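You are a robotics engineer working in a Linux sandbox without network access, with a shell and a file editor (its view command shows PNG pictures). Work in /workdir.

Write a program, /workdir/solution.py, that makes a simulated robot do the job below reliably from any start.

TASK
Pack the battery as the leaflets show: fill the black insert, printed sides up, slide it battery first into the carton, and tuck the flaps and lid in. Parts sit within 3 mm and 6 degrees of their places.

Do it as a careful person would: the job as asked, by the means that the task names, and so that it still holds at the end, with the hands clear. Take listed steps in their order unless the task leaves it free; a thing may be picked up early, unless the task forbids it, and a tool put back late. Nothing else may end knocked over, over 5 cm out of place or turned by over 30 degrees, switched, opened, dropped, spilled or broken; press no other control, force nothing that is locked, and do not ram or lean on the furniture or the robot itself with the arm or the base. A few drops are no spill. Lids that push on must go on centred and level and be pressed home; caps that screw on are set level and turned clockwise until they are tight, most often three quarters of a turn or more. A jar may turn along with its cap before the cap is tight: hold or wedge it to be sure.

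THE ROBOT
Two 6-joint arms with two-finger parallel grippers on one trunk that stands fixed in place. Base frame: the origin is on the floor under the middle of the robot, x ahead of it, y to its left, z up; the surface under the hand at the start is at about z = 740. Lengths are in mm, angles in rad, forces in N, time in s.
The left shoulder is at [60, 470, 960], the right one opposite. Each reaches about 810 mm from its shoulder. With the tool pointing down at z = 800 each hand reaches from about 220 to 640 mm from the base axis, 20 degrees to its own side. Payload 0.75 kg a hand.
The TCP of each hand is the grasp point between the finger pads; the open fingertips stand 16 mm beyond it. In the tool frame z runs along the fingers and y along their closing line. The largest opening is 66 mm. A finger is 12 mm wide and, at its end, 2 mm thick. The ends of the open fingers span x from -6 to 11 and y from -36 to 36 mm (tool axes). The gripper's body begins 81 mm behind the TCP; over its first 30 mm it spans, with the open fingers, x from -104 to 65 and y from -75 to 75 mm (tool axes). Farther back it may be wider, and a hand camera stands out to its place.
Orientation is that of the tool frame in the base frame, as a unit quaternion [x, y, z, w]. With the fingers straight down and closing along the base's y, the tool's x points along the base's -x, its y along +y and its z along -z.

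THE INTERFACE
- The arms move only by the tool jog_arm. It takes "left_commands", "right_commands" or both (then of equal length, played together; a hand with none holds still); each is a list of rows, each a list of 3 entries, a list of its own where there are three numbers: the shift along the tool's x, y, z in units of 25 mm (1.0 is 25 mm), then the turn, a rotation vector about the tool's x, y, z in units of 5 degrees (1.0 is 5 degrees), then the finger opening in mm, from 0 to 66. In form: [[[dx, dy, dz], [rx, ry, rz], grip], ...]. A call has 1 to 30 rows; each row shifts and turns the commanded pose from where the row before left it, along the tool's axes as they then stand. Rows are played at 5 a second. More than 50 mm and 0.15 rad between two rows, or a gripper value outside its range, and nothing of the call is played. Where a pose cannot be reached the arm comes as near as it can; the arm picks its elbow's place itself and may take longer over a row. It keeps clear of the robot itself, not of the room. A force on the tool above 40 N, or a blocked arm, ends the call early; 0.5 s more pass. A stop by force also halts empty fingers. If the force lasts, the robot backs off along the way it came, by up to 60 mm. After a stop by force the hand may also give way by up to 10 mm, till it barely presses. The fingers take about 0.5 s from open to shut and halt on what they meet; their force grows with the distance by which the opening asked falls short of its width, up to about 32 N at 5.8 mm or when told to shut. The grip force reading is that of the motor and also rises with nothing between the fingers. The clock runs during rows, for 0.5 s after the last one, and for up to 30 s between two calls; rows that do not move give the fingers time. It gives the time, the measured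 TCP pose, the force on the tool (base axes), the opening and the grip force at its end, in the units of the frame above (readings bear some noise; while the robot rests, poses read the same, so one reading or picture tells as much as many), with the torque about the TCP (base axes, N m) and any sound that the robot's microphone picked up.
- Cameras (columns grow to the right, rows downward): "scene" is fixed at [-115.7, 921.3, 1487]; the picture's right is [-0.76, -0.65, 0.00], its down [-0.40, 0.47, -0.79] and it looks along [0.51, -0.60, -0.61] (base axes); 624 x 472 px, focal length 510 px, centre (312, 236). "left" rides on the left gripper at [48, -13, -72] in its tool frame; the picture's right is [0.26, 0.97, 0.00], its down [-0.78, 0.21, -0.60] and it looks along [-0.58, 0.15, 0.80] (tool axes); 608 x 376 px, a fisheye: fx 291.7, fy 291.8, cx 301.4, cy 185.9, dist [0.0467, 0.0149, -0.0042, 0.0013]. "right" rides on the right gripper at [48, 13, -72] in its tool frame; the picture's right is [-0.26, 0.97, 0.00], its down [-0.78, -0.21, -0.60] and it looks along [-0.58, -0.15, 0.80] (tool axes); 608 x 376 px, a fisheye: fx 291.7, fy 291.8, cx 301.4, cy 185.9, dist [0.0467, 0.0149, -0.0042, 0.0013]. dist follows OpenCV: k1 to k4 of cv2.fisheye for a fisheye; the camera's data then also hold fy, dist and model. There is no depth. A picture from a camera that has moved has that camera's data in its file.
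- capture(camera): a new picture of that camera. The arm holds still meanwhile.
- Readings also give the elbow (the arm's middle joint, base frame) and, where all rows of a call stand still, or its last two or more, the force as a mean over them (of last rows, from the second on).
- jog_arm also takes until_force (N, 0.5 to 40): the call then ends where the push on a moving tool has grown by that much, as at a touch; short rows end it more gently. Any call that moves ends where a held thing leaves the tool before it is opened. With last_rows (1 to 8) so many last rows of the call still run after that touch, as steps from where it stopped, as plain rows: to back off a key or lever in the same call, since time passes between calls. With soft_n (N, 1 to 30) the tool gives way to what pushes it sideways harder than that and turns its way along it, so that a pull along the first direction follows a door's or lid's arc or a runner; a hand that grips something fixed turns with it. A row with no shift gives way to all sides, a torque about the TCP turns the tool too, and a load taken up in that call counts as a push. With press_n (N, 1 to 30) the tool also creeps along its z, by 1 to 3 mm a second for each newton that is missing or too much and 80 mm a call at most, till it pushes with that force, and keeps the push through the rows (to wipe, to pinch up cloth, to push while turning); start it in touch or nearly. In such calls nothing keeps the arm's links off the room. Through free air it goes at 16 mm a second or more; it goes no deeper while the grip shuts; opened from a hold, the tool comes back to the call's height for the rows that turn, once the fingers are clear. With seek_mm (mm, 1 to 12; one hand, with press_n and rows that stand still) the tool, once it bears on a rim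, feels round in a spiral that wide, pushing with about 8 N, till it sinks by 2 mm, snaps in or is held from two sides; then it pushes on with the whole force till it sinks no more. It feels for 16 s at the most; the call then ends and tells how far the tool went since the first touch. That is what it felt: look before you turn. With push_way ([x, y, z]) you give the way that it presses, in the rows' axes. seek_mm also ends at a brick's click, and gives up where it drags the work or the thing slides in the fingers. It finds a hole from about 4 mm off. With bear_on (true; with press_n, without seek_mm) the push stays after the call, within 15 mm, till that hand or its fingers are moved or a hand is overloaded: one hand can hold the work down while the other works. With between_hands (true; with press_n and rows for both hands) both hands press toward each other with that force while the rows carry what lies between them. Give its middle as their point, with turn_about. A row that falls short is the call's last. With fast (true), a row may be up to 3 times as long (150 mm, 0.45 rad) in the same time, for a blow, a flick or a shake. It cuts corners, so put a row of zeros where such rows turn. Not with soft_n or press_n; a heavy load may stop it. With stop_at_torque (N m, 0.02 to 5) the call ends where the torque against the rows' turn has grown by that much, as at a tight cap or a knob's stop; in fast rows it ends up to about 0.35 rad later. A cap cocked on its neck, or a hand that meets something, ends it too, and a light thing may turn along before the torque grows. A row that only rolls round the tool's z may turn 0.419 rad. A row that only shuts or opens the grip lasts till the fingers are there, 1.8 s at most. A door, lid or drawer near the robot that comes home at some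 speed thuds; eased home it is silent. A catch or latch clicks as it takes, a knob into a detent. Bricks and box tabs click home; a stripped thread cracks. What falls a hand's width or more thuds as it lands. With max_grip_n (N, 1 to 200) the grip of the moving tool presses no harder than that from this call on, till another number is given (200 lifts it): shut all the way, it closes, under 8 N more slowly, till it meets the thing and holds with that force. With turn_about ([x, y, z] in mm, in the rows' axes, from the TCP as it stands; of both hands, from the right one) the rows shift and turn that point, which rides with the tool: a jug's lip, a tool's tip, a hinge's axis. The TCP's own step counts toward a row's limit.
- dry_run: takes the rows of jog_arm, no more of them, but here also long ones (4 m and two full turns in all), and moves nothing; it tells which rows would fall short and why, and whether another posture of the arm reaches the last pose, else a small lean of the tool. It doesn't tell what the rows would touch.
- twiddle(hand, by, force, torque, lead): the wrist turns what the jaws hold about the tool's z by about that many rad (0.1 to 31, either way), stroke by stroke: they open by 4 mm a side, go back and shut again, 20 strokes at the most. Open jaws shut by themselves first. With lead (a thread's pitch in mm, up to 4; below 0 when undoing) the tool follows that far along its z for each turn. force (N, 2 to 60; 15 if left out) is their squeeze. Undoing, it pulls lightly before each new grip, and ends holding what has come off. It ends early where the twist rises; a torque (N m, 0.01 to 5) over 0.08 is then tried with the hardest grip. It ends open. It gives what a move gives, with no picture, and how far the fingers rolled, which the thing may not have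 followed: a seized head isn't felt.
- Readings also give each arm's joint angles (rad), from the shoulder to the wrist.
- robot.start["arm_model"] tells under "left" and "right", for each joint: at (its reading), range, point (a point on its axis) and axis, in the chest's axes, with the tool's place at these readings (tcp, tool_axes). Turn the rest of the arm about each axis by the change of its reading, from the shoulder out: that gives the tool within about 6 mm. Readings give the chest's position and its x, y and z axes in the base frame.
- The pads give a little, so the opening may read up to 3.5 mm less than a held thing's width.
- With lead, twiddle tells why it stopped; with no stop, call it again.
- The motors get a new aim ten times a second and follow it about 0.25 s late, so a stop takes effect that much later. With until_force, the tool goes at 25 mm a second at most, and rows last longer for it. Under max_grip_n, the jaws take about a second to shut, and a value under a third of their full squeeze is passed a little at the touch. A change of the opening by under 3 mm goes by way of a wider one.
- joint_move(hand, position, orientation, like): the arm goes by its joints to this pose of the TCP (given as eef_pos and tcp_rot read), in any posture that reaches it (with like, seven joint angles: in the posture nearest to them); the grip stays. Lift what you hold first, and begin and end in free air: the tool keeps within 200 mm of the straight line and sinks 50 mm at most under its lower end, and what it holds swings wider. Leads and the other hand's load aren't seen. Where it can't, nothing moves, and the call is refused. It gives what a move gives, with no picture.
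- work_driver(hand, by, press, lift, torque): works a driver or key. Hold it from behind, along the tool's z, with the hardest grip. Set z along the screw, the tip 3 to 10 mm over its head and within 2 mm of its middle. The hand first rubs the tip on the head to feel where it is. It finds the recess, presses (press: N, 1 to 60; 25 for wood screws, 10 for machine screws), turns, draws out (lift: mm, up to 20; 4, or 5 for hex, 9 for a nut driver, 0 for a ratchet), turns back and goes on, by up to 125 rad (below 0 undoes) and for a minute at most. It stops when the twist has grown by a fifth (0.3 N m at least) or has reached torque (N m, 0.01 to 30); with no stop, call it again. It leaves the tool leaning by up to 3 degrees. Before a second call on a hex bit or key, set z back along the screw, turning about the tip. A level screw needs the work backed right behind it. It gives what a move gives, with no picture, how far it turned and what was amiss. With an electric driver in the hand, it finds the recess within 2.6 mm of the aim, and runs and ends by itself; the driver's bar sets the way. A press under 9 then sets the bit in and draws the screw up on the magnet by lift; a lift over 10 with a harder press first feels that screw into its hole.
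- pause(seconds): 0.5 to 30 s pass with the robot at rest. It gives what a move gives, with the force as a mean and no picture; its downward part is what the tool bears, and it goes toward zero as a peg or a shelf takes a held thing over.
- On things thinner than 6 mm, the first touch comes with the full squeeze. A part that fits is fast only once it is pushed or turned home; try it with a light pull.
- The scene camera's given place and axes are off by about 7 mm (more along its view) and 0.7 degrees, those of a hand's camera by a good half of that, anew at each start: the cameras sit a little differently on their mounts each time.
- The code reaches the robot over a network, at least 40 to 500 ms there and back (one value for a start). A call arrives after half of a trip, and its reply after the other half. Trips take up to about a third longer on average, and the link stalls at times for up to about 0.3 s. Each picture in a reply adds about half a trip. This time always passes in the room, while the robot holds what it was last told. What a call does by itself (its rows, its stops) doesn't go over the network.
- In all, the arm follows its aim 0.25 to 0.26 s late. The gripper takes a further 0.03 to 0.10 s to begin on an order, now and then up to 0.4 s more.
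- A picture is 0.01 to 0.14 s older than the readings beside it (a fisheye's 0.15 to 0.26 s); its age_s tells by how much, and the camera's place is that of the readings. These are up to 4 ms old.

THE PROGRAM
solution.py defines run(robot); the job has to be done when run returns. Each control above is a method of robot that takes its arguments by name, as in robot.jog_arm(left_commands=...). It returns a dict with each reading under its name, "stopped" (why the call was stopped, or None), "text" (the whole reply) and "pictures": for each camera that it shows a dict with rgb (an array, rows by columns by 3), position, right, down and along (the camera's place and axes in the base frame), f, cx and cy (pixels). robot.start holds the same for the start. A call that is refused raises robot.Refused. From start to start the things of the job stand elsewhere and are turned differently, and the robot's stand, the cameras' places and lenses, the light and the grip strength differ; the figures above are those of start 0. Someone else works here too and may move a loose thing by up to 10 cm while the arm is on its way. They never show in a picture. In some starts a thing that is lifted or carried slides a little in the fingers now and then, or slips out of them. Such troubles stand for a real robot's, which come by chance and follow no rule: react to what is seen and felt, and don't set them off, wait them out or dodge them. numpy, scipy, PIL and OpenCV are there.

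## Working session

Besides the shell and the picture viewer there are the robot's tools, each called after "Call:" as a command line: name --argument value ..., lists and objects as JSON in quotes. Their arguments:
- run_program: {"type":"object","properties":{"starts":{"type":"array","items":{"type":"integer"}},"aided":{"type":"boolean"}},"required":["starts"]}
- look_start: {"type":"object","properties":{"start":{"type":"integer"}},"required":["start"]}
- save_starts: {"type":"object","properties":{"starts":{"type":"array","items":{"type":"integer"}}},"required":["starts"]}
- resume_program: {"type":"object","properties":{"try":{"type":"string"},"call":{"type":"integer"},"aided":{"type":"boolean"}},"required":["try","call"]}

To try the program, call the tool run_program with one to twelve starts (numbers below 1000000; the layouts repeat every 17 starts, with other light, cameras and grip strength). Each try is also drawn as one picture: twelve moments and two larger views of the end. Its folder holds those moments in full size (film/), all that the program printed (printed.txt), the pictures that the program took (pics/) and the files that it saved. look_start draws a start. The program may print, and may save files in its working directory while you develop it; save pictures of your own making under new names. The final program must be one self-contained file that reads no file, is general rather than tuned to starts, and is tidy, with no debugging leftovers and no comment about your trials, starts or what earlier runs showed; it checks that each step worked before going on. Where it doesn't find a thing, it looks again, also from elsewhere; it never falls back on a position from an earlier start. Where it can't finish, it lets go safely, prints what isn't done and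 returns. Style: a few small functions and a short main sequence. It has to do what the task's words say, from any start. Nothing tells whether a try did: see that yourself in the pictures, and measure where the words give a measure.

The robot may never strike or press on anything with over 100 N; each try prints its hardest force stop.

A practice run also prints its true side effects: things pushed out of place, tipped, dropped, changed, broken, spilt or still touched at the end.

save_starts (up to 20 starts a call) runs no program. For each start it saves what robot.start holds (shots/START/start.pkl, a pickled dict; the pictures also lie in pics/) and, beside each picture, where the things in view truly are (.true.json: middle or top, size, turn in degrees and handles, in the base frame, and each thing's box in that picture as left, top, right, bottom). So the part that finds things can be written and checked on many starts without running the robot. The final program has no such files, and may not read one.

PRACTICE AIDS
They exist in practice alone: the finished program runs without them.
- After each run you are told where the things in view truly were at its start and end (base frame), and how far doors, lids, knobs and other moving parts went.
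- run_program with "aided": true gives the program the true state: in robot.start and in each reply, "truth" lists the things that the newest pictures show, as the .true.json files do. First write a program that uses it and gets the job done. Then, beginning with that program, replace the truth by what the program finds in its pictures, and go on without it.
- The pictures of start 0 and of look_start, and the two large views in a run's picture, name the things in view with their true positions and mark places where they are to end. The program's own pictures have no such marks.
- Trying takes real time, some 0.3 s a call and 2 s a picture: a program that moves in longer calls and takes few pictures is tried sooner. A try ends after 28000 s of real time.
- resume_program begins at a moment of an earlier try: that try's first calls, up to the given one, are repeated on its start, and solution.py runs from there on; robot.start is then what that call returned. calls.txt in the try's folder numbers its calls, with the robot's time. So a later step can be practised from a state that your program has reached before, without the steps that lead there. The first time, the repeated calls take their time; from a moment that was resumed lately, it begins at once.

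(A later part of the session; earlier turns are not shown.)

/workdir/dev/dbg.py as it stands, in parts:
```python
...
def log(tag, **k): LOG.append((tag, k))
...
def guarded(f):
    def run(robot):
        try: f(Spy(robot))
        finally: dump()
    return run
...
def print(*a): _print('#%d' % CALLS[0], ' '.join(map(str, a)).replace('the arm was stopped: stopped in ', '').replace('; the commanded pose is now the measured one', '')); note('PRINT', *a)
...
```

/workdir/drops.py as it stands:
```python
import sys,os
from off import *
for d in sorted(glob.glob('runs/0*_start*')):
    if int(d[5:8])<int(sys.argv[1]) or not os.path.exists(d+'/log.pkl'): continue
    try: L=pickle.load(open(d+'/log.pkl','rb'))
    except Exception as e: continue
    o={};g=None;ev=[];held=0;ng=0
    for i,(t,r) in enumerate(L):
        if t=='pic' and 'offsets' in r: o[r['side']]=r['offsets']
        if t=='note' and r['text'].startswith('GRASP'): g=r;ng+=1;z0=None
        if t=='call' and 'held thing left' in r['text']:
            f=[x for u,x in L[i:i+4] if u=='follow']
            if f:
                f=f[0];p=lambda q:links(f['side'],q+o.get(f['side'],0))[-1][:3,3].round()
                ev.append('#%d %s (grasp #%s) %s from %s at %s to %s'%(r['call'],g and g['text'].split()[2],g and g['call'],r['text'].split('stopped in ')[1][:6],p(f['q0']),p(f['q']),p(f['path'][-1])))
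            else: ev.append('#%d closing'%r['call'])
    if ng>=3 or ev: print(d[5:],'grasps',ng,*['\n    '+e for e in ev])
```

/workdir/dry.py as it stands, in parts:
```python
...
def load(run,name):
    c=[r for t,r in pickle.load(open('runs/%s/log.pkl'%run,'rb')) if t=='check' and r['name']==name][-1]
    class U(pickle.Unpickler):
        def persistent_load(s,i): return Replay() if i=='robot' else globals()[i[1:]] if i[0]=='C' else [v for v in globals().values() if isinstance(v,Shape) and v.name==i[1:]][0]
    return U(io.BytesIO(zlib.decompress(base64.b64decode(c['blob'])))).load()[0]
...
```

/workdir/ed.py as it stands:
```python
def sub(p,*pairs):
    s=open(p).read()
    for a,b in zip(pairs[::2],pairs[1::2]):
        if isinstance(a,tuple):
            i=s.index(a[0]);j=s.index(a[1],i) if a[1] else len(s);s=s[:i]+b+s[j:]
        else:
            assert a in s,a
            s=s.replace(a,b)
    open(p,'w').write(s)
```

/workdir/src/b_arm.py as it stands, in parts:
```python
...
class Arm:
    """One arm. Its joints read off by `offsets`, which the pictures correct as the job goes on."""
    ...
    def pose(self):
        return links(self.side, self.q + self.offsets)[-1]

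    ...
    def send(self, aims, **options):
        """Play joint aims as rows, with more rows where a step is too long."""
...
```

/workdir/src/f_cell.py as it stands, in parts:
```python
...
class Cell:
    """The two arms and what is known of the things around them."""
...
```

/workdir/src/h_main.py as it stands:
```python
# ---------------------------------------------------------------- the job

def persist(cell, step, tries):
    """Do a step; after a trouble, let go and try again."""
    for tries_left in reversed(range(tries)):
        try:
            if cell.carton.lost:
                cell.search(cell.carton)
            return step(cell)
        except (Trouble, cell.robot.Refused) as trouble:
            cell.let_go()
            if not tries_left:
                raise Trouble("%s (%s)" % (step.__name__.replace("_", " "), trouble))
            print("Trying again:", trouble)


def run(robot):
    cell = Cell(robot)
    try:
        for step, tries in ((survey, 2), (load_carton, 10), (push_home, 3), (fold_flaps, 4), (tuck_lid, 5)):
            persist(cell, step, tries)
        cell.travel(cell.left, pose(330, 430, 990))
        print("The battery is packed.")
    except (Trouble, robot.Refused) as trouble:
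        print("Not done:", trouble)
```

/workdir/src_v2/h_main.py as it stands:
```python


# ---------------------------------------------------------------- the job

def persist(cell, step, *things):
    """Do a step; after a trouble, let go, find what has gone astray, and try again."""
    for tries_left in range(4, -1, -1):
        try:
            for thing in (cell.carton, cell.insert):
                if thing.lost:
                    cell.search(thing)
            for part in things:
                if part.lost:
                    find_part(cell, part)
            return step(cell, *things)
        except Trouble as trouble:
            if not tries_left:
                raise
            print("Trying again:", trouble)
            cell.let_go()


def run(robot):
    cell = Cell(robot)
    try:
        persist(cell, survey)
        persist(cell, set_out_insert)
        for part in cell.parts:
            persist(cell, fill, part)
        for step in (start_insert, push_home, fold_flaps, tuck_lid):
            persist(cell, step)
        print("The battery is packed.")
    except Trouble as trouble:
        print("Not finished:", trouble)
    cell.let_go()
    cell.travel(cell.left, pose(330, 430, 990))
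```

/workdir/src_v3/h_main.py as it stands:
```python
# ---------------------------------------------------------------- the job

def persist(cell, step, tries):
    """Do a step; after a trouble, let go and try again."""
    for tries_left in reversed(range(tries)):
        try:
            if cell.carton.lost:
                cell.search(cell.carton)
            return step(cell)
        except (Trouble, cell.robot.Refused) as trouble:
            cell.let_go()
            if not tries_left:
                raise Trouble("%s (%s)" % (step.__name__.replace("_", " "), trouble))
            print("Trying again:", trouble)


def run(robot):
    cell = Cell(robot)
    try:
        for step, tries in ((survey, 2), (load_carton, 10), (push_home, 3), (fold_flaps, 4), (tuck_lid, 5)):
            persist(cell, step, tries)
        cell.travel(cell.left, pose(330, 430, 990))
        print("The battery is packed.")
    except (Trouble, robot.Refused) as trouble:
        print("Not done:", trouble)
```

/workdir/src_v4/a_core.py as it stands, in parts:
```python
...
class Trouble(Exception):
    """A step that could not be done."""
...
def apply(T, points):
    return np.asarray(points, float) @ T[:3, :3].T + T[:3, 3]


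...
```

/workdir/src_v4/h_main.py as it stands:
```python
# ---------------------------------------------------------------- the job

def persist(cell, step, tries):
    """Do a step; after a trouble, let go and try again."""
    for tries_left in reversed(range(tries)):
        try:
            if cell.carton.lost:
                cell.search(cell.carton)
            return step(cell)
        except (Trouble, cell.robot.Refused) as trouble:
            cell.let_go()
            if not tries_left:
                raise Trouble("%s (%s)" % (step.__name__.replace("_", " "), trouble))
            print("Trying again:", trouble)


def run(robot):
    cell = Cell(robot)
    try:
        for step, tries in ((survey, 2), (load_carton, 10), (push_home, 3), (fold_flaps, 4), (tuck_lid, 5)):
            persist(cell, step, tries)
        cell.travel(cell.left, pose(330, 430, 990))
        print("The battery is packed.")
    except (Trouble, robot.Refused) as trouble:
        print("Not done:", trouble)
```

```bash
cd /workdir && cat > t44.py <<'E'
import pickle,glob,sys,numpy as np
for d in sorted(sum([glob.glob('runs/%s_*'%a) for a in sys.argv[1:]],[])):
    L=pickle.load(open(d+'/log.pkl','rb'));last={};touched=set();out=[]
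    NM={'insert':'pocket insert','strip':'adhesive strip pack','booklet':'warranty booklet','battery':'replacement battery'}
    first={}
    for t,r in L:
        if t=='note' and r['text'].startswith('GRASP'): touched.add(NM[r['text'].split()[2]])
        if t=='pic':
            for x in r['truth'] or []:
                n=x['name']
                if n in ('pocket insert','warranty booklet','replacement battery','parts rest','open battery carton') and n not in touched:
                    c=np.array(x['centre'])
                    if n in last and np.linalg.norm(c-last[n])>4: out.append('%s #%d %s->%s'%(n,r['call'],last[n],c))
                    last[n]=c
    if out: print(d[5:],out[:3])
E
python3 t44.py 029 030 031 032 036 046 047 | cut -c1-250; python3 drops.py 047 2>&1 | tail; ls shots | wc -l
```

```text
029_start1 ['pocket insert #47 [335.  31. 747.]->[339.  28. 747.]', 'pocket insert #94 [339.  27. 747.]->[322.  31. 747.]', 'pocket insert #113 [322.  31. 747.]->[317.  29. 747.]']
029_start2 ['pocket insert #36 [345. -54. 747.]->[345. -52. 761.]', 'pocket insert #39 [345. -52. 761.]->[337.  89. 755.]', 'pocket insert #44 [337.  89. 755.]->[336.  91. 747.]']
029_start3 ['pocket insert #55 [255.  60. 747.]->[254.  58. 758.]', 'pocket insert #57 [254.  58. 758.]->[276. -16. 756.]', 'pocket insert #62 [276. -16. 756.]->[279. -17. 747.]']
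029_start4 ['pocket insert #136 [242. 241. 747.]->[243. 240. 760.]', 'pocket insert #138 [243. 240. 760.]->[327. 214. 755.]', 'pocket insert #143 [327. 214. 755.]->[330. 213. 747.]']
029_start6 ['pocket insert #32 [270. 175. 747.]->[270. 174. 760.]', 'pocket insert #34 [270. 174. 760.]->[302.  57. 755.]', 'pocket insert #39 [302.  57. 755.]->[304.  55. 747.]']
030_start2 ['pocket insert #31 [345. -54. 747.]->[346. -56. 757.]', 'pocket insert #34 [346. -56. 757.]->[338.  92. 756.]', 'pocket insert #39 [338.  92. 756.]->[337.  92. 747.]']
030_start4 ['pocket insert #29 [242. 241. 747.]->[242. 241. 760.]', 'pocket insert #31 [242. 241. 760.]->[325. 215. 756.]', 'pocket insert #36 [325. 215. 756.]->[326. 214. 747.]']
030_start5 ['warranty booklet #78 [486.  57. 761.]->[487.  58. 775.]', 'warranty booklet #80 [487.  58. 775.]->[318.  76. 783.]', 'warranty booklet #82 [318.  76. 783.]->[319.  78. 767.]']
031_start11 ['pocket insert #39 [389. -64. 747.]->[391. -61. 762.]', 'pocket insert #42 [391. -61. 762.]->[404.  15. 756.]', 'pocket insert #47 [404.  15. 756.]->[404.  14. 747.]']
031_start14 ['pocket insert #26 [332.  37. 747.]->[332.  36. 759.]', 'pocket insert #29 [332.  36. 759.]->[343. 113. 757.]', 'pocket insert #34 [343. 113. 757.]->[341. 113. 747.]']
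031_start15 ['pocket insert #28 [353.  66. 747.]->[353.  66. 762.]', 'pocket insert #32 [353.  66. 762.]->[418.  77. 757.]', 'pocket insert #37 [418.  77. 757.]->[419.  75. 747.]']
031_start16 ['warranty booklet #83 [506.  94. 761.]->[509.  93. 777.]', 'warranty booklet #85 [509.  93. 777.]->[298.  83. 782.]', 'warranty booklet #87 [298.  83. 782.]->[297.  85. 763.]']
031_start3 ['pocket insert #32 [255.  60. 747.]->[256.  60. 762.]', 'pocket insert #34 [256.  60. 762.]->[282. -16. 757.]', 'pocket insert #39 [282. -16. 757.]->[284. -18. 747.]']
031_start7 ['pocket insert #33 [237. 213. 747.]->[238. 213. 759.]', 'pocket insert #35 [238. 213. 759.]->[329.  62. 754.]', 'pocket insert #40 [329.  62. 754.]->[331.  62. 747.]']
031_start8 ['pocket insert #30 [302. 167. 747.]->[303. 166. 760.]', 'pocket insert #35 [303. 166. 760.]->[333.  67. 747.]']
031_start9 ['pocket insert #42 [248. -57. 747.]->[248. -58. 758.]', 'pocket insert #44 [248. -58. 758.]->[311.  53. 759.]', 'pocket insert #49 [311.  53. 759.]->[310.  52. 747.]']
032_start13 ['open battery carton #244 [320. 440. 780.]->[320. 447. 788.]', 'open battery carton #264 [321. 448. 788.]->[339. 443. 791.]', 'open battery carton #269 [339. 443. 791.]->[351. 448. 792.]']
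032_start3 ['open battery carton #214 [320. 340. 780.]->[321. 369. 790.]', 'open battery carton #238 [321. 369. 790.]->[353. 359. 793.]']
036_start14 ['open battery carton #175 [320. 440. 780.]->[320. 436. 795.]', 'open battery carton #193 [320. 436. 795.]->[320. 440. 780.]', 'open battery carton #205 [320. 440. 780.]->[320. 445. 795.]']
036_start4 ['open battery carton #281 [320. 490. 780.]->[321. 497. 788.]', 'open battery carton #286 [321. 497. 788.]->[321. 503. 788.]', 'open battery carton #307 [321. 503. 788.]->[341. 495. 792.]']
047_start30 ['open battery carton #204 [320. 440. 780.]->[320. 436. 797.]', 'open battery carton #226 [320. 436. 797.]->[320. 439. 780.]']
047_start23 grasps 7
047_start25 grasps 7
047_start27 grasps 6
047_start28 grasps 7
047_start30 grasps 7 
    #199 insert (grasp #186) row 12 from [322. 279. 786.] at [322. 308. 787.] to [323. 331. 786.]
047_start31 grasps 8 
    #33 insert (grasp #30) row 9  from [340.  51. 757.] at [340.  52. 809.] to [352. 154. 759.]
047_start32 grasps 8
047_start33 grasps 6
17
```

```bash
cd /workdir && python3 - <<'E'
from ed import sub
sub('src/h_main.py','(load_carton, 10)','(load_carton, 16)')
E
cat > dev/z2.py <<'E'
# deliberate drops, to practise recovery
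RNG = [None]; ARMED = [None]; DONE = set(); CHANCE = .6
_travel = Cell.travel
def _tr(self, arm, target, *a):
    if arm.load is not None:
        key = (id(arm.load), self.parts[-1].seated)
        if key not in DONE:
            DONE.add(key)
            if RNG[0].random() < CHANCE: ARMED[0] = arm
    try: _travel(self, arm, target, *a)
    finally: ARMED[0] = None
Cell.travel = _tr
_follow2 = Arm.follow
def _f2(self, path, *a, **k):
    if ARMED[0] is not self: return _follow2(self, path, *a, **k)
    ARMED[0] = None; n = max(1, int(len(path) * RNG[0].uniform(.1, .95)))
    _follow2(self, path[:n], *a, **k)
    grip = self.grip; self.grip = min(66, self.width + 6); self.send([self.aim] * 3); self.grip = grip; self.send([self.aim] * 4)
    raise Trouble('DROP %s at %s' % (self.load.shape.name, self.pose[:3, 3].round()))
Arm.follow = _f2
_persist2 = persist
def persist(cell, step, tries): return _persist2(cell, step, tries + 8 * (step is load_carton))
_run = run
def run(robot):
    RNG[0] = np.random.default_rng(int(abs(np.sum(robot.start['left_eef_pos'])) * 1000 + abs(robot.start['left_wrist_force'][0]) * 10))
    _run(robot)
run = guarded(run)
E
cat > fin.py <<'E'
# last true state of the contents in a run
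import sys,glob,pickle
from off import *
for d in sorted(sum([glob.glob('runs/%s_*'%a) for a in sys.argv[1:]],[])):
    last={}
    for t,r in pickle.load(open(d+'/log.pkl','rb')):
        if t=='pic' and r['truth']:
            ins=[x for x in r['truth'] if x['name']=='pocket insert']
            if not ins or ins[0]['tilt']>1: continue
            i=ins[0];P=inv(pose(*i['centre'][:2],i['centre'][2]-7,yaw=i['yaw']))
            for x in r['truth']:
                if x['name'] in ('adhesive strip pack','warranty booklet','replacement battery'):
                    p=apply(P,x['centre'])
                    if abs(p[1])<50 and abs(p[0])<95: last[x['name'].split()[1][:4]+('' if 'strip' not in x['name'] else '+-'[int(p[1]<0)])]='%d,%d,%d y%d t%d #%d'%(*p.round(),(x['yaw']-i['yaw']+180)%360-180,x['tilt'],r['call'])
    print(d[5:].replace('_start','_'),' | '.join('%s %s'%k for k in sorted(last.items())))
E
python3 fin.py 046 047; python3 build.py z2.py
```

```text
046_17 batt -40,0,9 y1 t0 #230 | book 51,0,8 y0 t0 #230 | stri+ 49,17,5 y0 t0 #100 | stri- 49,-18,5 y0 t0 #230
046_18 batt -41,-1,9 y0 t0 #454 | book 50,0,8 y0 t0 #454 | stri+ 50,17,5 y0 t0 #209 | stri- 49,-18,5 y0 t0 #454
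046_19 batt -39,0,9 y0 t0 #295 | book 50,1,8 y0 t0 #295 | stri+ 51,19,5 y0 t0 #295 | stri- 51,-17,5 y0 t0 #295
046_22 batt -39,0,9 y0 t0 #214 | book 51,-1,8 y0 t0 #214 | stri+ 49,18,5 y0 t0 #214 | stri- 49,-18,5 y0 t0 #214
046_23 batt -39,0,9 y0 t1 #505 | book 50,1,9 y0 t1 #505 | stri+ 50,18,5 y0 t1 #505 | stri- 50,-17,6 y-1 t1 #505
046_24 batt -39,-1,9 y0 t0 #301 | book 51,-1,8 y0 t0 #301 | stri+ 51,17,5 y0 t0 #301 | stri- 51,-18,5 y0 t0 #301
046_26 batt -41,-1,9 y0 t0 #271 | book 50,0,8 y1 t0 #271 | stri+ 49,17,5 y0 t0 #271 | stri- 48,-18,5 y0 t0 #271
046_29 batt -41,0,9 y1 t0 #239 | book 50,1,8 y0 t0 #239 | stri+ 49,18,5 y0 t0 #239 | stri- 49,-18,5 y0 t0 #239
047_20 batt -40,0,9 y0 t0 #270 | book 51,0,8 y0 t0 #270 | stri+ 49,17,5 y0 t0 #270 | stri- 49,-18,5 y0 t0 #270
047_21 batt -40,1,10 y0 t1 #223 | book 50,1,8 y0 t0 #253 | stri+ 50,18,5 y0 t0 #253 | stri- 50,-18,5 y0 t0 #253
047_23 batt -40,0,9 y-1 t0 #283 | book 50,0,8 y0 t0 #283 | stri+ 50,18,5 y0 t0 #283 | stri- 50,-17,5 y0 t0 #283
047_25 batt -41,0,9 y1 t0 #275 | book 50,0,8 y0 t0 #275 | stri+ 49,19,5 y0 t0 #275 | stri- 49,-17,5 y0 t0 #275
047_27 batt -41,0,9 y0 t0 #239 | book 49,0,8 y0 t0 #239 | stri+ 49,17,5 y0 t0 #239 | stri- 49,-18,5 y0 t0 #239
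047_28 batt -41,0,9 y0 t0 #284 | book 50,-1,8 y0 t0 #284 | stri+ 49,16,5 y-1 t0 #284 | stri- 49,-19,5 y0 t0 #284
047_30 batt -40,0,9 y0 t0 #258 | book 50,1,8 y0 t0 #258 | stri+ 50,19,5 y0 t0 #258 | stri- 51,-18,5 y0 t0 #258
047_31 batt -41,1,9 y0 t0 #277 | book 51,0,8 y0 t0 #277 | stri+ 49,17,5 y0 t0 #277 | stri- 50,-18,5 y-1 t0 #277
047_32 batt -40,0,9 y0 t0 #314 | book 50,0,8 y0 t0 #314 | stri+ 50,16,5 y0 t0 #314 | stri- 50,-19,5 y0 t0 #314
047_33 batt -39,0,9 y0 t0 #221 | book 51,-1,8 y0 t0 #221 | stri+ 51,16,5 y0 t0 #221 | stri- 51,-18,5 y0 t0 #221
```

Call:
run_program --starts '[34,35,36,37,38,39,40,41]' --aided true

```text
start 34: the program ran to its end; ended at 1098 s after 565 calls; force stops 0; side effects: none; picture: runs/049_start34/film.png
truly, at the start (base frame, mm): pocket insert middle [276.0, 124.0, 747.0], turned 93.0 degrees; replacement battery middle [417.0, 294.0, 762.0], turned -81.0 degrees; warranty booklet middle [446.0, 107.0, 761.0], turned -81.0 degrees; adhesive strip pack middle [403.0, 191.0, 761.0], turned -81.0 degrees; adhesive strip pack middle [462.0, 200.0, 761.0], turned -81.0 degrees; open battery carton middle [370.0, 490.0, 780.0], turned 180.0 degrees; dust flap middle [425.0, 382.0, 781.0], turned to 105.0 degrees (shut 0.0, open 150.0); carton lid middle [369.0, 381.0, 769.0], turned to 100.0 degrees (shut 0.0, open 175.0); tuck tongue middle [369.0, 366.0, 768.0], turned to 80.0 degrees (shut -20.0, open 90.0); dust flap middle [313.0, 383.0, 781.0], turned to 105.0 degrees (shut 0.0, open 150.0); parts rest middle [431.0, 205.0, 750.0], turned -81.0 degrees; leaflet middle [670.0, 57.0, 873.0], turned -90.0 degrees; leaflet middle [723.0, 527.0, 873.0], turned -95.0 degrees; white cell nest middle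 [525.0, -288.0, 746.0], turned -90.0 degrees
truly, at the end (base frame, mm): pocket insert middle [325.0, 90.0, 747.0], turned -82.0 degrees; replacement battery middle [397.0, 277.0, 756.0], turned -81.0 degrees; warranty booklet middle [332.0, 40.0, 749.0], turned -82.0 degrees; open battery carton middle [370.0, 490.0, 780.0], turned 180.0 degrees; tuck tongue middle [369.0, 366.0, 768.0], turned to 80.0 degrees (shut -20.0, open 90.0); carton lid middle [369.0, 381.0, 769.0], turned to 100.0 degrees (shut 0.0, open 175.0); dust flap middle [313.0, 383.0, 781.0], turned to 105.0 degrees (shut 0.0, open 150.0); parts rest middle [431.0, 205.0, 750.0], turned -82.0 degrees; yellow cell nest middle [525.0, -458.0, 746.0], turned -90.0 degrees; blue cell nest middle [525.0, -373.0, 746.0], turned -90.0 degrees; white cell nest middle [525.0, -288.0, 746.0], turned -90.0 degrees; leaflet middle [670.0, 57.0, 873.0], turned -90.0 degrees; long sample battery middle [675.0, -453.0, 762.0], turned 0.0 degrees; leaflet middle [723.0, 527.0, 873.0], turned -95.0 degrees; short sample battery middle [675.0, -375.0, 762.0], turned 0.0 degrees; cell rest middle [675.0, -375.0, 750.0], turned -90.0 degrees
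truly, parts that move: dust flap turns from 0 (shut) to 150 (open) degrees: 105 at the start, 105 to 105 on the way, 105 at the end; carton lid turns from 0 (shut) to 175 (open) degrees: 100 at the start, 100 to 100 on the way, 100 at the end; tuck tongue turns from -20 (shut) to 90 (open) degrees: 80 at the start, 80 to 80 on the way, 80 at the end; dust flap turns from 0 (shut) to 150 (open) degrees: 105 at the start, 105 to 105 on the way, 105 at the end; dust flap turns from 0 (shut) to 150 (open) degrees: 105 at the start, 105 to 105 on the way, 105 at the end
#39 Trying again: DROP insert at [329. 103. 809.]
#70 Trying again: DROP booklet at [447. 106. 781.]
#80 Trying again: the booklet is not where it was
#90 Trying again: the booklet is not where it was
#106 Trying again: the booklet is not where it was
#120 Trying again: the booklet is not where it was
#130 Trying again: the booklet is not where it was
#144 Trying again: the booklet is not where it was
#158 Trying again: the booklet is not where it was
#172 Trying again: the booklet is not where it was
#201 Trying again: the booklet is not held
#271 Trying again: DROP strip pack at [363.  34. 780.]
#281 Trying again: the strip pack was hemmed in
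#344 Trying again: DROP strip pack at [382. 154. 780.]
#364 Trying again: the hand has met something
#442 Trying again: DROP battery at [398. 263. 781.]
#453 Trying again: the battery was hemmed in
#466 Trying again: the battery was hemmed in
#478 Trying again: the battery was hemmed in
#488 Trying again: the battery was hemmed in
#514 Trying again: row 4 (left hand): the held thing left the tool
#534 Trying again: row 2 (left hand): the held thing left the tool
#554 Trying again: the battery is not held
#565 Not done: load carton (the battery was hemmed in)

start 35: the program ran to its end; ended at 320 s after 141 calls; force stops 0; side effects: none; picture: runs/049_start35/film.png
truly, at the start (base frame, mm): pocket insert middle [335.0, 31.0, 747.0], turned -99.0 degrees; replacement battery middle [479.0, 58.0, 762.0], turned -88.0 degrees; warranty booklet middle [487.0, -132.0, 761.0], turned -88.0 degrees; adhesive strip pack middle [453.0, -43.0, 761.0], turned -88.0 degrees; adhesive strip pack middle [513.0, -41.0, 761.0], turned -88.0 degrees; open battery carton middle [370.0, 340.0, 780.0], turned 180.0 degrees; parts rest middle [483.0, -32.0, 750.0], turned -88.0 degrees; dust flap middle [314.0, 232.0, 781.0], turned to 105.0 degrees (shut 0.0, open 150.0); tuck tongue middle [370.0, 216.0, 768.0], turned to 80.0 degrees (shut -20.0, open 90.0); carton lid middle [370.0, 231.0, 769.0], turned to 100.0 degrees (shut 0.0, open 175.0); dust flap middle [426.0, 232.0, 781.0], turned to 105.0 degrees (shut 0.0, open 150.0); leaflet middle [675.0, -81.0, 873.0], turned -88.0 degrees; white cell nest middle [525.0, -438.0, 746.0], turned -90.0 degrees; blue cell nest middle [525.0, -523.0, 746.0], turned -90.0 degrees; slim sample battery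 middle [675.0, -447.0, 762.0], turned 0.0 degrees
truly, at the end (base frame, mm): pocket insert middle [335.0, 31.0, 747.0], turned -99.0 degrees; replacement battery middle [479.0, 58.0, 762.0], turned -88.0 degrees; warranty booklet middle [487.0, -132.0, 761.0], turned -88.0 degrees; adhesive strip pack middle [468.0, -43.0, 755.0], turned -88.0 degrees; adhesive strip pack middle [344.0, -21.0, 745.0], turned -100.0 degrees; open battery carton middle [370.0, 340.0, 780.0], turned 180.0 degrees; parts rest middle [483.0, -32.0, 750.0], turned -88.0 degrees; leaflet middle [675.0, -81.0, 873.0], turned -88.0 degrees; dust flap middle [314.0, 232.0, 781.0], turned to 105.0 degrees (shut 0.0, open 150.0); tuck tongue middle [370.0, 216.0, 768.0], turned to 80.0 degrees (shut -20.0, open 90.0); carton lid middle [370.0, 231.0, 769.0], turned to 100.0 degrees (shut 0.0, open 175.0); white cell nest middle [525.0, -438.0, 746.0], turned -90.0 degrees; leaflet middle [736.0, 385.0, 873.0], turned -91.0 degrees; folded red t-shirt middle [420.0, 798.0, 769.0], turned -89.0 degrees
truly, parts that move: dust flap turns from 0 (shut) to 150 (open) degrees: 105 at the start, 105 to 105 on the way, 105 at the end; tuck tongue turns from -20 (shut) to 90 (open) degrees: 80 at the start, 80 to 80 on the way, 80 at the end; carton lid turns from 0 (shut) to 175 (open) degrees: 100 at the start, 100 to 100 on the way, 100 at the end; dust flap turns from 0 (shut) to 150 (open) degrees: 105 at the start, 105 to 105 on the way, 105 at the end; dust flap turns from 0 (shut) to 150 (open) degrees: 105 at the start, 105 to 105 on the way, 105 at the end
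#54 Trying again: DROP strip pack at [427. -31. 782.]
#99 Trying again: the strip pack is not where it was
#138 Trying again: the strip pack is out of reach
#141 Trying again: the strip pack is out of reach
#141 Trying again: the strip pack is out of reach
#141 Trying again: the strip pack is out of reach
#141 Trying again: the strip pack is out of reach
#141 Trying again: the strip pack is out of reach
#141 Trying again: the strip pack is out of reach
#141 Trying again: the strip pack is out of reach
#141 Trying again: the strip pack is out of reach
#141 Trying again: the strip pack is out of reach
#141 Trying again: the strip pack is out of reach
#141 Trying again: the strip pack is out of reach
#141 Trying again: the strip pack is out of reach
#141 Trying again: the strip pack is out of reach
#141 Trying again: the strip pack is out of reach
#141 Trying again: the strip pack is out of reach
#141 Trying again: the strip pack is out of reach
#141 Trying again: the strip pack is out of reach
#141 Trying again: the strip pack is out of reach
#141 Trying again: the strip pack is out of reach
#141 Trying again: the strip pack is out of reach
#141 Not done: load carton (the strip pack is out of reach)

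start 36: the program ran to its end; ended at 792 s after 386 calls; force stops 0; side effects: none; picture: runs/049_start36/film.png
truly, at the start (base frame, mm): pocket insert middle [345.0, -54.0, 747.0], turned 83.0 degrees; replacement battery middle [489.0, 77.0, 762.0], turned -93.0 degrees; warranty booklet middle [480.0, -113.0, 761.0], turned -93.0 degrees; adhesive strip pack middle [454.0, -22.0, 761.0], turned -93.0 degrees; adhesive strip pack middle [514.0, -25.0, 761.0], turned -93.0 degrees; open battery carton middle [370.0, 440.0, 780.0], turned 180.0 degrees; white cell nest middle [525.0, -338.0, 746.0], turned -90.0 degrees; blue cell nest middle [525.0, -423.0, 746.0], turned -90.0 degrees; slim sample battery middle [675.0, -347.0, 762.0], turned 0.0 degrees; yellow cell nest middle [525.0, -508.0, 746.0], turned -90.0 degrees; parts rest middle [485.0, -13.0, 750.0], turned -93.0 degrees; short sample battery middle [675.0, -425.0, 762.0], turned 0.0 degrees; cell rest middle [675.0, -425.0, 750.0], turned -90.0 degrees; tuck tongue middle [370.0, 316.0, 768.0], turned to 80.0 degrees (shut -20.0, open 90.0); carton lid middle [370.0, 331.0, 769.0], turned to 100.0 degrees (shut 0.0, open 175.0); dust flap middle [426.0, 332.0, 781.0], turned to 105.0 degrees (shut 0.0, open 150.0)
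truly, at the end (base frame, mm): open battery carton middle [369.0, 440.0, 780.0], turned 180.0 degrees; tuck tongue middle [369.0, 344.0, 788.0], turned to -7.5 degrees (shut -20.0, open 90.0); carton lid middle [369.0, 338.0, 780.0], turned to 11.6 degrees (shut 0.0, open 175.0); blue cell nest middle [525.0, -423.0, 746.0], turned -90.0 degrees; leaflet middle [603.0, 482.0, 873.0], turned -97.0 degrees; yellow cell nest middle [525.0, -508.0, 746.0], turned -90.0 degrees; white cell nest middle [525.0, -338.0, 746.0], turned -90.0 degrees; short sample battery middle [675.0, -425.0, 762.0], turned 0.0 degrees; long sample battery middle [675.0, -503.0, 762.0], turned 0.0 degrees; slim sample battery middle [675.0, -347.0, 762.0], turned 0.0 degrees; cell rest middle [675.0, -425.0, 750.0], turned -90.0 degrees
truly, parts that move: tuck tongue turns from -20 (shut) to 90 (open) degrees: 80 at the start, -25 to 80 on the way, -7.5 at the end; carton lid turns from 0 (shut) to 175 (open) degrees: 100 at the start, -0 to 100.2 on the way, 11.6 at the end; dust flap turns from 0 (shut) to 150 (open) degrees: 105 at the start, 5.7 to 105 on the way, 5.7 at the end; dust flap turns from 0 (shut) to 150 (open) degrees: 105 at the start, 105 to 105 on the way, 105 at the end; dust flap turns from 0 (shut) to 150 (open) degrees: 105 at the start, 105 to 105 on the way, 105 at the end; dust flap turns from 0 (shut) to 150 (open) degrees: 105 at the start, 105 to 105 on the way, 105 at the end; dust flap turns from 0 (shut) to 150 (open) degrees: 105 at the start, 105 to 105 on the way, 105 at the end; dust flap turns from 0 (shut) to 150 (open) degrees: 105 at the start, -0 to 105 on the way, 5.7 at the end
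#76 Trying again: DROP strip pack at [508. -25. 781.]
#213 Trying again: DROP battery at [437.  91. 781.]
#268 Trying again: DROP insert at [340.  80. 785.]
#386 The battery is packed.

start 37: the program ran to its end; ended at 1031 s after 503 calls; force stops 0; side effects: none; picture: runs/049_start37/film.png
truly, at the start (base frame, mm): pocket insert middle [255.0, 60.0, 747.0], turned -95.0 degrees; replacement battery middle [392.0, 47.0, 762.0], turned -79.0 degrees; warranty booklet middle [430.0, -139.0, 761.0], turned -79.0 degrees; adhesive strip pack middle [383.0, -57.0, 761.0], turned -79.0 degrees; adhesive strip pack middle [441.0, -45.0, 761.0], turned -79.0 degrees; open battery carton middle [320.0, 340.0, 780.0], turned 180.0 degrees; dust flap middle [376.0, 232.0, 781.0], turned to 105.0 degrees (shut 0.0, open 150.0); tuck tongue middle [320.0, 216.0, 768.0], turned to 80.0 degrees (shut -20.0, open 90.0); dust flap middle [264.0, 232.0, 781.0], turned to 105.0 degrees (shut 0.0, open 150.0); carton lid middle [320.0, 231.0, 769.0], turned to 100.0 degrees (shut 0.0, open 175.0); parts rest middle [410.0, -41.0, 750.0], turned -79.0 degrees; white cell nest middle [475.0, -438.0, 746.0], turned -90.0 degrees; leaflet middle [672.0, -73.0, 873.0], turned -90.0 degrees; leaflet middle [655.0, 375.0, 873.0], turned -82.0 degrees
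truly, at the end (base frame, mm): open battery carton middle [320.0, 340.0, 780.0], turned 180.0 degrees; tuck tongue middle [320.0, 244.0, 788.0], turned to -7.3 degrees (shut -20.0, open 90.0); white cell nest middle [475.0, -438.0, 746.0], turned -90.0 degrees; carton lid middle [320.0, 238.0, 780.0], turned to 11.4 degrees (shut 0.0, open 175.0); blue cell nest middle [475.0, -523.0, 746.0], turned -90.0 degrees; yellow cell nest middle [475.0, -608.0, 746.0], turned -90.0 degrees; leaflet middle [655.0, 375.0, 873.0], turned -82.0 degrees; slim sample battery middle [625.0, -447.0, 762.0], turned 0.0 degrees; short sample battery middle [625.0, -525.0, 762.0], turned 0.0 degrees; cell rest middle [625.0, -525.0, 750.0], turned -90.0 degrees; long sample battery middle [625.0, -603.0, 762.0], turned 0.0 degrees; folded red t-shirt middle [370.0, 798.0, 769.0], turned -89.0 degrees; folded grey t-shirt middle [366.0, 788.0, 749.0], turned -91.0 degrees
truly, parts that move: dust flap turns from 0 (shut) to 150 (open) degrees: 105 at the start, -0 to 105 on the way, 39.7 at the end; tuck tongue turns from -20 (shut) to 90 (open) degrees: 80 at the start, -25 to 80 on the way, -7.3 at the end; dust flap turns from 0 (shut) to 150 (open) degrees: 105 at the start, -0 to 105 on the way, 5.7 at the end; carton lid turns from 0 (shut) to 175 (open) degrees: 100 at the start, -0 to 100.2 on the way, 11.4 at the end; dust flap turns from 0 (shut) to 150 (open) degrees: 105 at the start, 105 to 105 on the way, 105 at the end; dust flap turns from 0 (shut) to 150 (open) degrees: 105 at the start, 1.7 to 105 on the way, 5.7 at the end; dust flap turns from 0 (shut) to 150 (open) degrees: 105 at the start, 105 to 105 on the way, 105 at the end
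#44 Trying again: DROP insert at [286. -63. 791.]
#79 Trying again: DROP strip pack at [435. -42. 780.]
#133 Trying again: DROP strip pack at [272. -89. 780.]
#161 Trying again: the insert is not held
#219 Trying again: DROP booklet at [ 433. -135.  770.]
#289 Trying again: DROP battery at [327.  27. 778.]
#367 Trying again: DROP insert at [303.  17. 786.]
#503 The battery is packed.

start 38: the program ran to its end; ended at 784 s after 400 calls; force stops 0; side effects: none; picture: runs/049_start38/film.png
truly, at the start (base frame, mm): pocket insert middle [242.0, 241.0, 747.0], turned -99.0 degrees; replacement battery middle [450.0, 200.0, 762.0], turned -91.0 degrees; warranty booklet middle [447.0, 10.0, 761.0], turned -91.0 degrees; adhesive strip pack middle [419.0, 101.0, 761.0], turned -91.0 degrees; adhesive strip pack middle [479.0, 100.0, 761.0], turned -91.0 degrees; open battery carton middle [320.0, 490.0, 780.0], turned 180.0 degrees; dust flap middle [376.0, 382.0, 781.0], turned to 105.0 degrees (shut 0.0, open 150.0); tuck tongue middle [320.0, 366.0, 768.0], turned to 80.0 degrees (shut -20.0, open 90.0); carton lid middle [320.0, 381.0, 769.0], turned to 100.0 degrees (shut 0.0, open 175.0); dust flap middle [264.0, 382.0, 781.0], turned to 105.0 degrees (shut 0.0, open 150.0); parts rest middle [449.0, 110.0, 750.0], turned -91.0 degrees; leaflet middle [673.0, 528.0, 873.0], turned -101.0 degrees; white cell nest middle [475.0, -288.0, 746.0], turned -90.0 degrees; leaflet middle [675.0, 70.0, 873.0], turned -90.0 degrees
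truly, at the end (base frame, mm): open battery carton middle [319.0, 490.0, 780.0], turned 180.0 degrees; tuck tongue middle [319.0, 394.0, 788.0], turned to -7.4 degrees (shut -20.0, open 90.0); carton lid middle [319.0, 388.0, 780.0], turned to 11.5 degrees (shut 0.0, open 175.0); yellow cell nest middle [475.0, -458.0, 746.0], turned -90.0 degrees; blue cell nest middle [475.0, -373.0, 746.0], turned -90.0 degrees; white cell nest middle [475.0, -288.0, 746.0], turned -90.0 degrees; long sample battery middle [625.0, -453.0, 762.0], turned 0.0 degrees; short sample battery middle [625.0, -375.0, 762.0], turned 0.0 degrees; cell rest middle [625.0, -375.0, 750.0], turned -90.0 degrees; leaflet middle [673.0, 528.0, 873.0], turned -101.0 degrees; slim sample battery middle [625.0, -297.0, 762.0], turned 0.0 degrees; parts rest middle [449.0, 110.0, 750.0], turned -91.0 degrees
truly, parts that move: dust flap turns from 0 (shut) to 150 (open) degrees: 105 at the start, 105 to 105 on the way, 105 at the end; tuck tongue turns from -20 (shut) to 90 (open) degrees: 80 at the start, -25 to 80.1 on the way, -7.4 at the end; carton lid turns from 0 (shut) to 175 (open) degrees: 100 at the start, -0 to 100.4 on the way, 11.5 at the end; dust flap turns from 0 (shut) to 150 (open) degrees: 105 at the start, 25.7 to 105 on the way, 37 at the end; dust flap turns from 0 (shut) to 150 (open) degrees: 105 at the start, 105 to 105 on the way, 105 at the end; dust flap turns from 0 (shut) to 150 (open) degrees: 105 at the start, 1.7 to 105 on the way, 1.7 at the end; dust flap turns from 0 (shut) to 150 (open) degrees: 105 at the start, 105 to 105 on the way, 105 at the end; dust flap turns from 0 (shut) to 150 (open) degrees: 105 at the start, 105 to 105 on the way, 105 at the end
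#36 Trying again: DROP insert at [263. 229. 790.]
#76 Trying again: DROP strip pack at [486.  93. 784.]
#165 Trying again: DROP booklet at [419.  50. 779.]
#217 Trying again: DROP battery at [333. 272. 780.]
#290 Trying again: DROP insert at [335. 200. 771.]
#400 The battery is packed.

start 39: the program ran to its end; ended at 1952 s after 716 calls; force stops 0; side effects: none; picture: runs/049_start39/film.png
truly, at the start (base frame, mm): pocket insert middle [331.0, 127.0, 747.0], turned -102.0 degrees; replacement battery middle [490.0, 247.0, 762.0], turned -91.0 degrees; warranty booklet middle [486.0, 57.0, 761.0], turned -91.0 degrees; adhesive strip pack middle [458.0, 148.0, 761.0], turned -91.0 degrees; adhesive strip pack middle [518.0, 147.0, 761.0], turned -91.0 degrees; open battery carton middle [420.0, 440.0, 780.0], turned 180.0 degrees; dust flap middle [364.0, 332.0, 781.0], turned to 105.0 degrees (shut 0.0, open 150.0); tuck tongue middle [420.0, 316.0, 768.0], turned to 80.0 degrees (shut -20.0, open 90.0); carton lid middle [420.0, 331.0, 769.0], turned to 100.0 degrees (shut 0.0, open 175.0); dust flap middle [476.0, 332.0, 781.0], turned to 105.0 degrees (shut 0.0, open 150.0); parts rest middle [488.0, 157.0, 750.0], turned -91.0 degrees; white cell nest middle [575.0, -338.0, 746.0], turned -90.0 degrees; leaflet middle [740.0, 30.0, 873.0], turned -88.0 degrees
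truly, at the end (base frame, mm): pocket insert middle [331.0, 127.0, 747.0], turned -102.0 degrees; replacement battery middle [490.0, 247.0, 762.0], turned -91.0 degrees; warranty booklet middle [486.0, 57.0, 761.0], turned -91.0 degrees; adhesive strip pack middle [468.0, 147.0, 758.0], turned -95.0 degrees; adhesive strip pack middle [337.0, 72.0, 747.0], turned -99.0 degrees; open battery carton middle [420.0, 440.0, 780.0], turned 180.0 degrees; parts rest middle [488.0, 157.0, 750.0], turned -91.0 degrees; tuck tongue middle [420.0, 316.0, 768.0], turned to 80.0 degrees (shut -20.0, open 90.0); leaflet middle [740.0, 30.0, 873.0], turned -88.0 degrees; carton lid middle [420.0, 331.0, 769.0], turned to 100.0 degrees (shut 0.0, open 175.0); dust flap middle [364.0, 332.0, 781.0], turned to 105.0 degrees (shut 0.0, open 150.0); blue cell nest middle [575.0, -423.0, 746.0], turned -90.0 degrees; yellow cell nest middle [575.0, -508.0, 746.0], turned -90.0 degrees; white cell nest middle [575.0, -338.0, 746.0], turned -90.0 degrees; leaflet middle [728.0, 488.0, 873.0], turned -88.0 degrees
truly, parts that move: dust flap turns from 0 (shut) to 150 (open) degrees: 105 at the start, 105 to 105 on the way, 105 at the end; tuck tongue turns from -20 (shut) to 90 (open) degrees: 80 at the start, 80 to 80 on the way, 80 at the end; carton lid turns from 0 (shut) to 175 (open) degrees: 100 at the start, 100 to 100 on the way, 100 at the end; dust flap turns from 0 (shut) to 150 (open) degrees: 105 at the start, 105 to 105 on the way, 105 at the end; dust flap turns from 0 (shut) to 150 (open) degrees: 105 at the start, 105 to 105 on the way, 105 at the end
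#37 Trying again: DROP strip pack at [485. 118. 778.]
#78 Trying again: the strip pack does not lie in its pocket
#85 Trying again: the strip pack is not where it was
#116 Trying again: the strip pack was not found
#146 Trying again: the strip pack was not found
#176 Trying again: the strip pack was not found
#206 Trying again: the strip pack was not found
#236 Trying again: the strip pack was not found
#266 Trying again: the strip pack was not found
#296 Trying again: the strip pack was not found
#326 Trying again: the strip pack was not found
#356 Trying again: the strip pack was not found
#386 Trying again: the strip pack was not found
#416 Trying again: the strip pack was not found
#446 Trying again: the strip pack was not found
#476 Trying again: the strip pack was not found
#506 Trying again: the strip pack was not found
#536 Trying again: the strip pack was not found
#566 Trying again: the strip pack was not found
#596 Trying again: the strip pack was not found
#626 Trying again: the strip pack was not found
#656 Trying again: the strip pack was not found
#686 Trying again: the strip pack was not found
#716 Not done: load carton (the strip pack was not found)

start 40: the program ran to its end; ended at 2197 s after 803 calls; force stops 0; side effects: none; picture: runs/049_start40/film.png
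truly, at the start (base frame, mm): pocket insert middle [270.0, 175.0, 747.0], turned -78.0 degrees; replacement battery middle [421.0, 94.0, 762.0], turned -87.0 degrees; warranty booklet middle [429.0, -95.0, 761.0], turned -87.0 degrees; adhesive strip pack middle [395.0, -7.0, 761.0], turned -87.0 degrees; adhesive strip pack middle [455.0, -4.0, 761.0], turned -87.0 degrees; open battery carton middle [320.0, 390.0, 780.0], turned 180.0 degrees; dust flap middle [376.0, 282.0, 781.0], turned to 105.0 degrees (shut 0.0, open 150.0); tuck tongue middle [320.0, 266.0, 768.0], turned to 80.0 degrees (shut -20.0, open 90.0); carton lid middle [320.0, 281.0, 769.0], turned to 100.0 degrees (shut 0.0, open 175.0); dust flap middle [264.0, 282.0, 781.0], turned to 105.0 degrees (shut 0.0, open 150.0); parts rest middle [425.0, 4.0, 750.0], turned -87.0 degrees; leaflet middle [615.0, -35.0, 873.0], turned -95.0 degrees; leaflet middle [633.0, 426.0, 873.0], turned -88.0 degrees; white cell nest middle [475.0, -388.0, 746.0], turned -90.0 degrees
truly, at the end (base frame, mm): pocket insert middle [272.0, 49.0, 747.0], turned -87.0 degrees; replacement battery middle [421.0, 94.0, 762.0], turned -87.0 degrees; warranty booklet middle [363.0, -29.0, 753.0], turned -85.0 degrees; adhesive strip pack middle [257.0, -3.0, 745.0], turned -87.0 degrees; adhesive strip pack middle [293.0, -1.0, 745.0], turned -87.0 degrees; open battery carton middle [320.0, 390.0, 780.0], turned 180.0 degrees; dust flap middle [376.0, 282.0, 781.0], turned to 105.0 degrees (shut 0.0, open 150.0); tuck tongue middle [320.0, 266.0, 768.0], turned to 80.0 degrees (shut -20.0, open 90.0); carton lid middle [320.0, 281.0, 769.0], turned to 100.0 degrees (shut 0.0, open 175.0); dust flap middle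 [264.0, 282.0, 781.0], turned to 105.0 degrees (shut 0.0, open 150.0); white cell nest middle [475.0, -388.0, 746.0], turned -90.0 degrees; blue cell nest middle [475.0, -473.0, 746.0], turned -90.0 degrees; parts rest middle [425.0, 4.0, 750.0], turned -87.0 degrees; yellow cell nest middle [475.0, -558.0, 746.0], turned -90.0 degrees; leaflet middle [633.0, 426.0, 873.0], turned -88.0 degrees; leaflet middle [615.0, -35.0, 873.0], turned -95.0 degrees
truly, parts that move: dust flap turns from 0 (shut) to 150 (open) degrees: 105 at the start, 105 to 105 on the way, 105 at the end; tuck tongue turns from -20 (shut) to 90 (open) degrees: 80 at the start, 80 to 80 on the way, 80 at the end; carton lid turns from 0 (shut) to 175 (open) degrees: 100 at the start, 100 to 100 on the way, 100 at the end; dust flap turns from 0 (shut) to 150 (open) degrees: 105 at the start, 105 to 105 on the way, 105 at the end; dust flap turns from 0 (shut) to 150 (open) degrees: 105 at the start, 105 to 105 on the way, 105 at the end
#40 Trying again: DROP insert at [279. 113. 789.]
#63 Trying again: DROP strip pack at [439.  15. 782.]
#124 Trying again: DROP strip pack at [309.  59. 780.]
#189 Trying again: DROP booklet at [365. -32. 780.]
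#220 Trying again: the booklet was not found
#249 Trying again: the booklet was not found
#278 Trying again: the booklet was not found
#307 Trying again: the booklet was not found
#336 Trying again: the booklet was not found
#365 Trying again: the booklet was not found
#394 Trying again: the booklet was not found
#423 Trying again: the booklet was not found
#452 Trying again: the booklet was not found
#481 Trying again: the booklet was not found
#510 Trying again: the booklet was not found
#539 Trying again: the booklet was not found
#568 Trying again: the booklet was not found
#597 Trying again: the booklet was not found
#626 Trying again: the booklet was not found
#686 Trying again: the booklet is not where it was
#716 Trying again: the booklet was not found
#745 Trying again: the booklet was not found
#774 Trying again: the booklet was not found
#803 Not done: load carton (the booklet was not found)

start 41: the program ran to its end; ended at 498 s after 279 calls; force stops 0; side effects: none; picture: runs/049_start41/film.png
truly, at the start (base frame, mm): pocket insert middle [237.0, 213.0, 747.0], turned -111.0 degrees; replacement battery middle [449.0, 154.0, 762.0], turned -88.0 degrees; warranty booklet middle [457.0, -35.0, 761.0], turned -88.0 degrees; adhesive strip pack middle [423.0, 53.0, 761.0], turned -88.0 degrees; adhesive strip pack middle [483.0, 56.0, 761.0], turned -88.0 degrees; open battery carton middle [320.0, 490.0, 780.0], turned 180.0 degrees; dust flap middle [376.0, 382.0, 781.0], turned to 105.0 degrees (shut 0.0, open 150.0); tuck tongue middle [320.0, 366.0, 768.0], turned to 80.0 degrees (shut -20.0, open 90.0); carton lid middle [320.0, 381.0, 769.0], turned to 100.0 degrees (shut 0.0, open 175.0); dust flap middle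 [264.0, 382.0, 781.0], turned to 105.0 degrees (shut 0.0, open 150.0); leaflet middle [549.0, 523.0, 873.0], turned -97.0 degrees; parts rest middle [452.0, 65.0, 750.0], turned -88.0 degrees; leaflet middle [656.0, 64.0, 873.0], turned -86.0 degrees; white cell nest middle [475.0, -288.0, 746.0], turned -90.0 degrees; blue cell nest middle [475.0, -373.0, 746.0], turned -90.0 degrees; slim sample battery middle [625.0, -297.0, 762.0], turned 0.0 degrees
truly, at the end (base frame, mm): pocket insert middle [321.0, 236.0, 747.0], turned -90.0 degrees; replacement battery middle [321.0, 275.0, 749.0], turned -90.0 degrees; warranty booklet middle [321.0, 187.0, 750.0], turned -90.0 degrees; open battery carton middle [320.0, 490.0, 780.0], turned 180.0 degrees; tuck tongue middle [320.0, 366.0, 768.0], turned to 80.0 degrees (shut -20.0, open 90.0); carton lid middle [320.0, 381.0, 769.0], turned to 100.0 degrees (shut 0.0, open 175.0); dust flap middle [264.0, 382.0, 781.0], turned to 105.0 degrees (shut 0.0, open 150.0); dust flap middle [376.0, 382.0, 781.0], turned to 105.0 degrees (shut 0.0, open 150.0); parts rest middle [452.0, 65.0, 750.0], turned -88.0 degrees; yellow cell nest middle [475.0, -458.0, 746.0], turned -90.0 degrees; blue cell nest middle [475.0, -373.0, 746.0], turned -90.0 degrees; white cell nest middle [475.0, -288.0, 746.0], turned -90.0 degrees; leaflet middle [549.0, 523.0, 873.0], turned -97.0 degrees; leaflet middle [656.0, 64.0, 873.0], turned -86.0 degrees; long sample battery middle [625.0, -453.0, 762.0], turned 0.0 degrees; short sample battery middle [625.0, -375.0, 762.0], turned 0.0 degrees
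truly, parts that move: dust flap turns from 0 (shut) to 150 (open) degrees: 105 at the start, 105 to 105 on the way, 105 at the end; tuck tongue turns from -20 (shut) to 90 (open) degrees: 80 at the start, 80 to 80 on the way, 80 at the end; carton lid turns from 0 (shut) to 175 (open) degrees: 100 at the start, 100 to 100 on the way, 100 at the end; dust flap turns from 0 (shut) to 150 (open) degrees: 105 at the start, 105 to 105 on the way, 105 at the end; dust flap turns from 0 (shut) to 150 (open) degrees: 105 at the start, 105 to 105 on the way, 105 at the end
#23 Trying again: the insert is not where it was
#147 Trying again: DROP booklet at [348.   8. 783.]
#180 Trying again: row 5 (left hand): the held thing left the tool
#199 Trying again: DROP battery at [361. 129. 779.]
#276 Trying again: DROP insert at [321. 224. 789.]
#279 Trying again: the booklet is out of reach
#279 Trying again: the booklet is out of reach
#279 Trying again: the booklet is out of reach
#279 Trying again: the booklet is out of reach
#279 Trying again: the booklet is out of reach
#279 Trying again: the booklet is out of reach
#279 Trying again: the booklet is out of reach
#279 Trying again: the booklet is out of reach
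#279 Trying again: the booklet is out of reach
#279 Trying again: the booklet is out of reach
#279 Trying again: the booklet is out of reach
#279 Trying again: the booklet is out of reach
#279 Trying again: the booklet is out of reach
#279 Trying again: the booklet is out of reach
#279 Trying again: the booklet is out of reach
#279 Trying again: the booklet is out of reach
#279 Trying again: the booklet is out of reach
#279 Trying again: the booklet is out of reach
#279 Not done: load carton (the booklet is out of reach)
```

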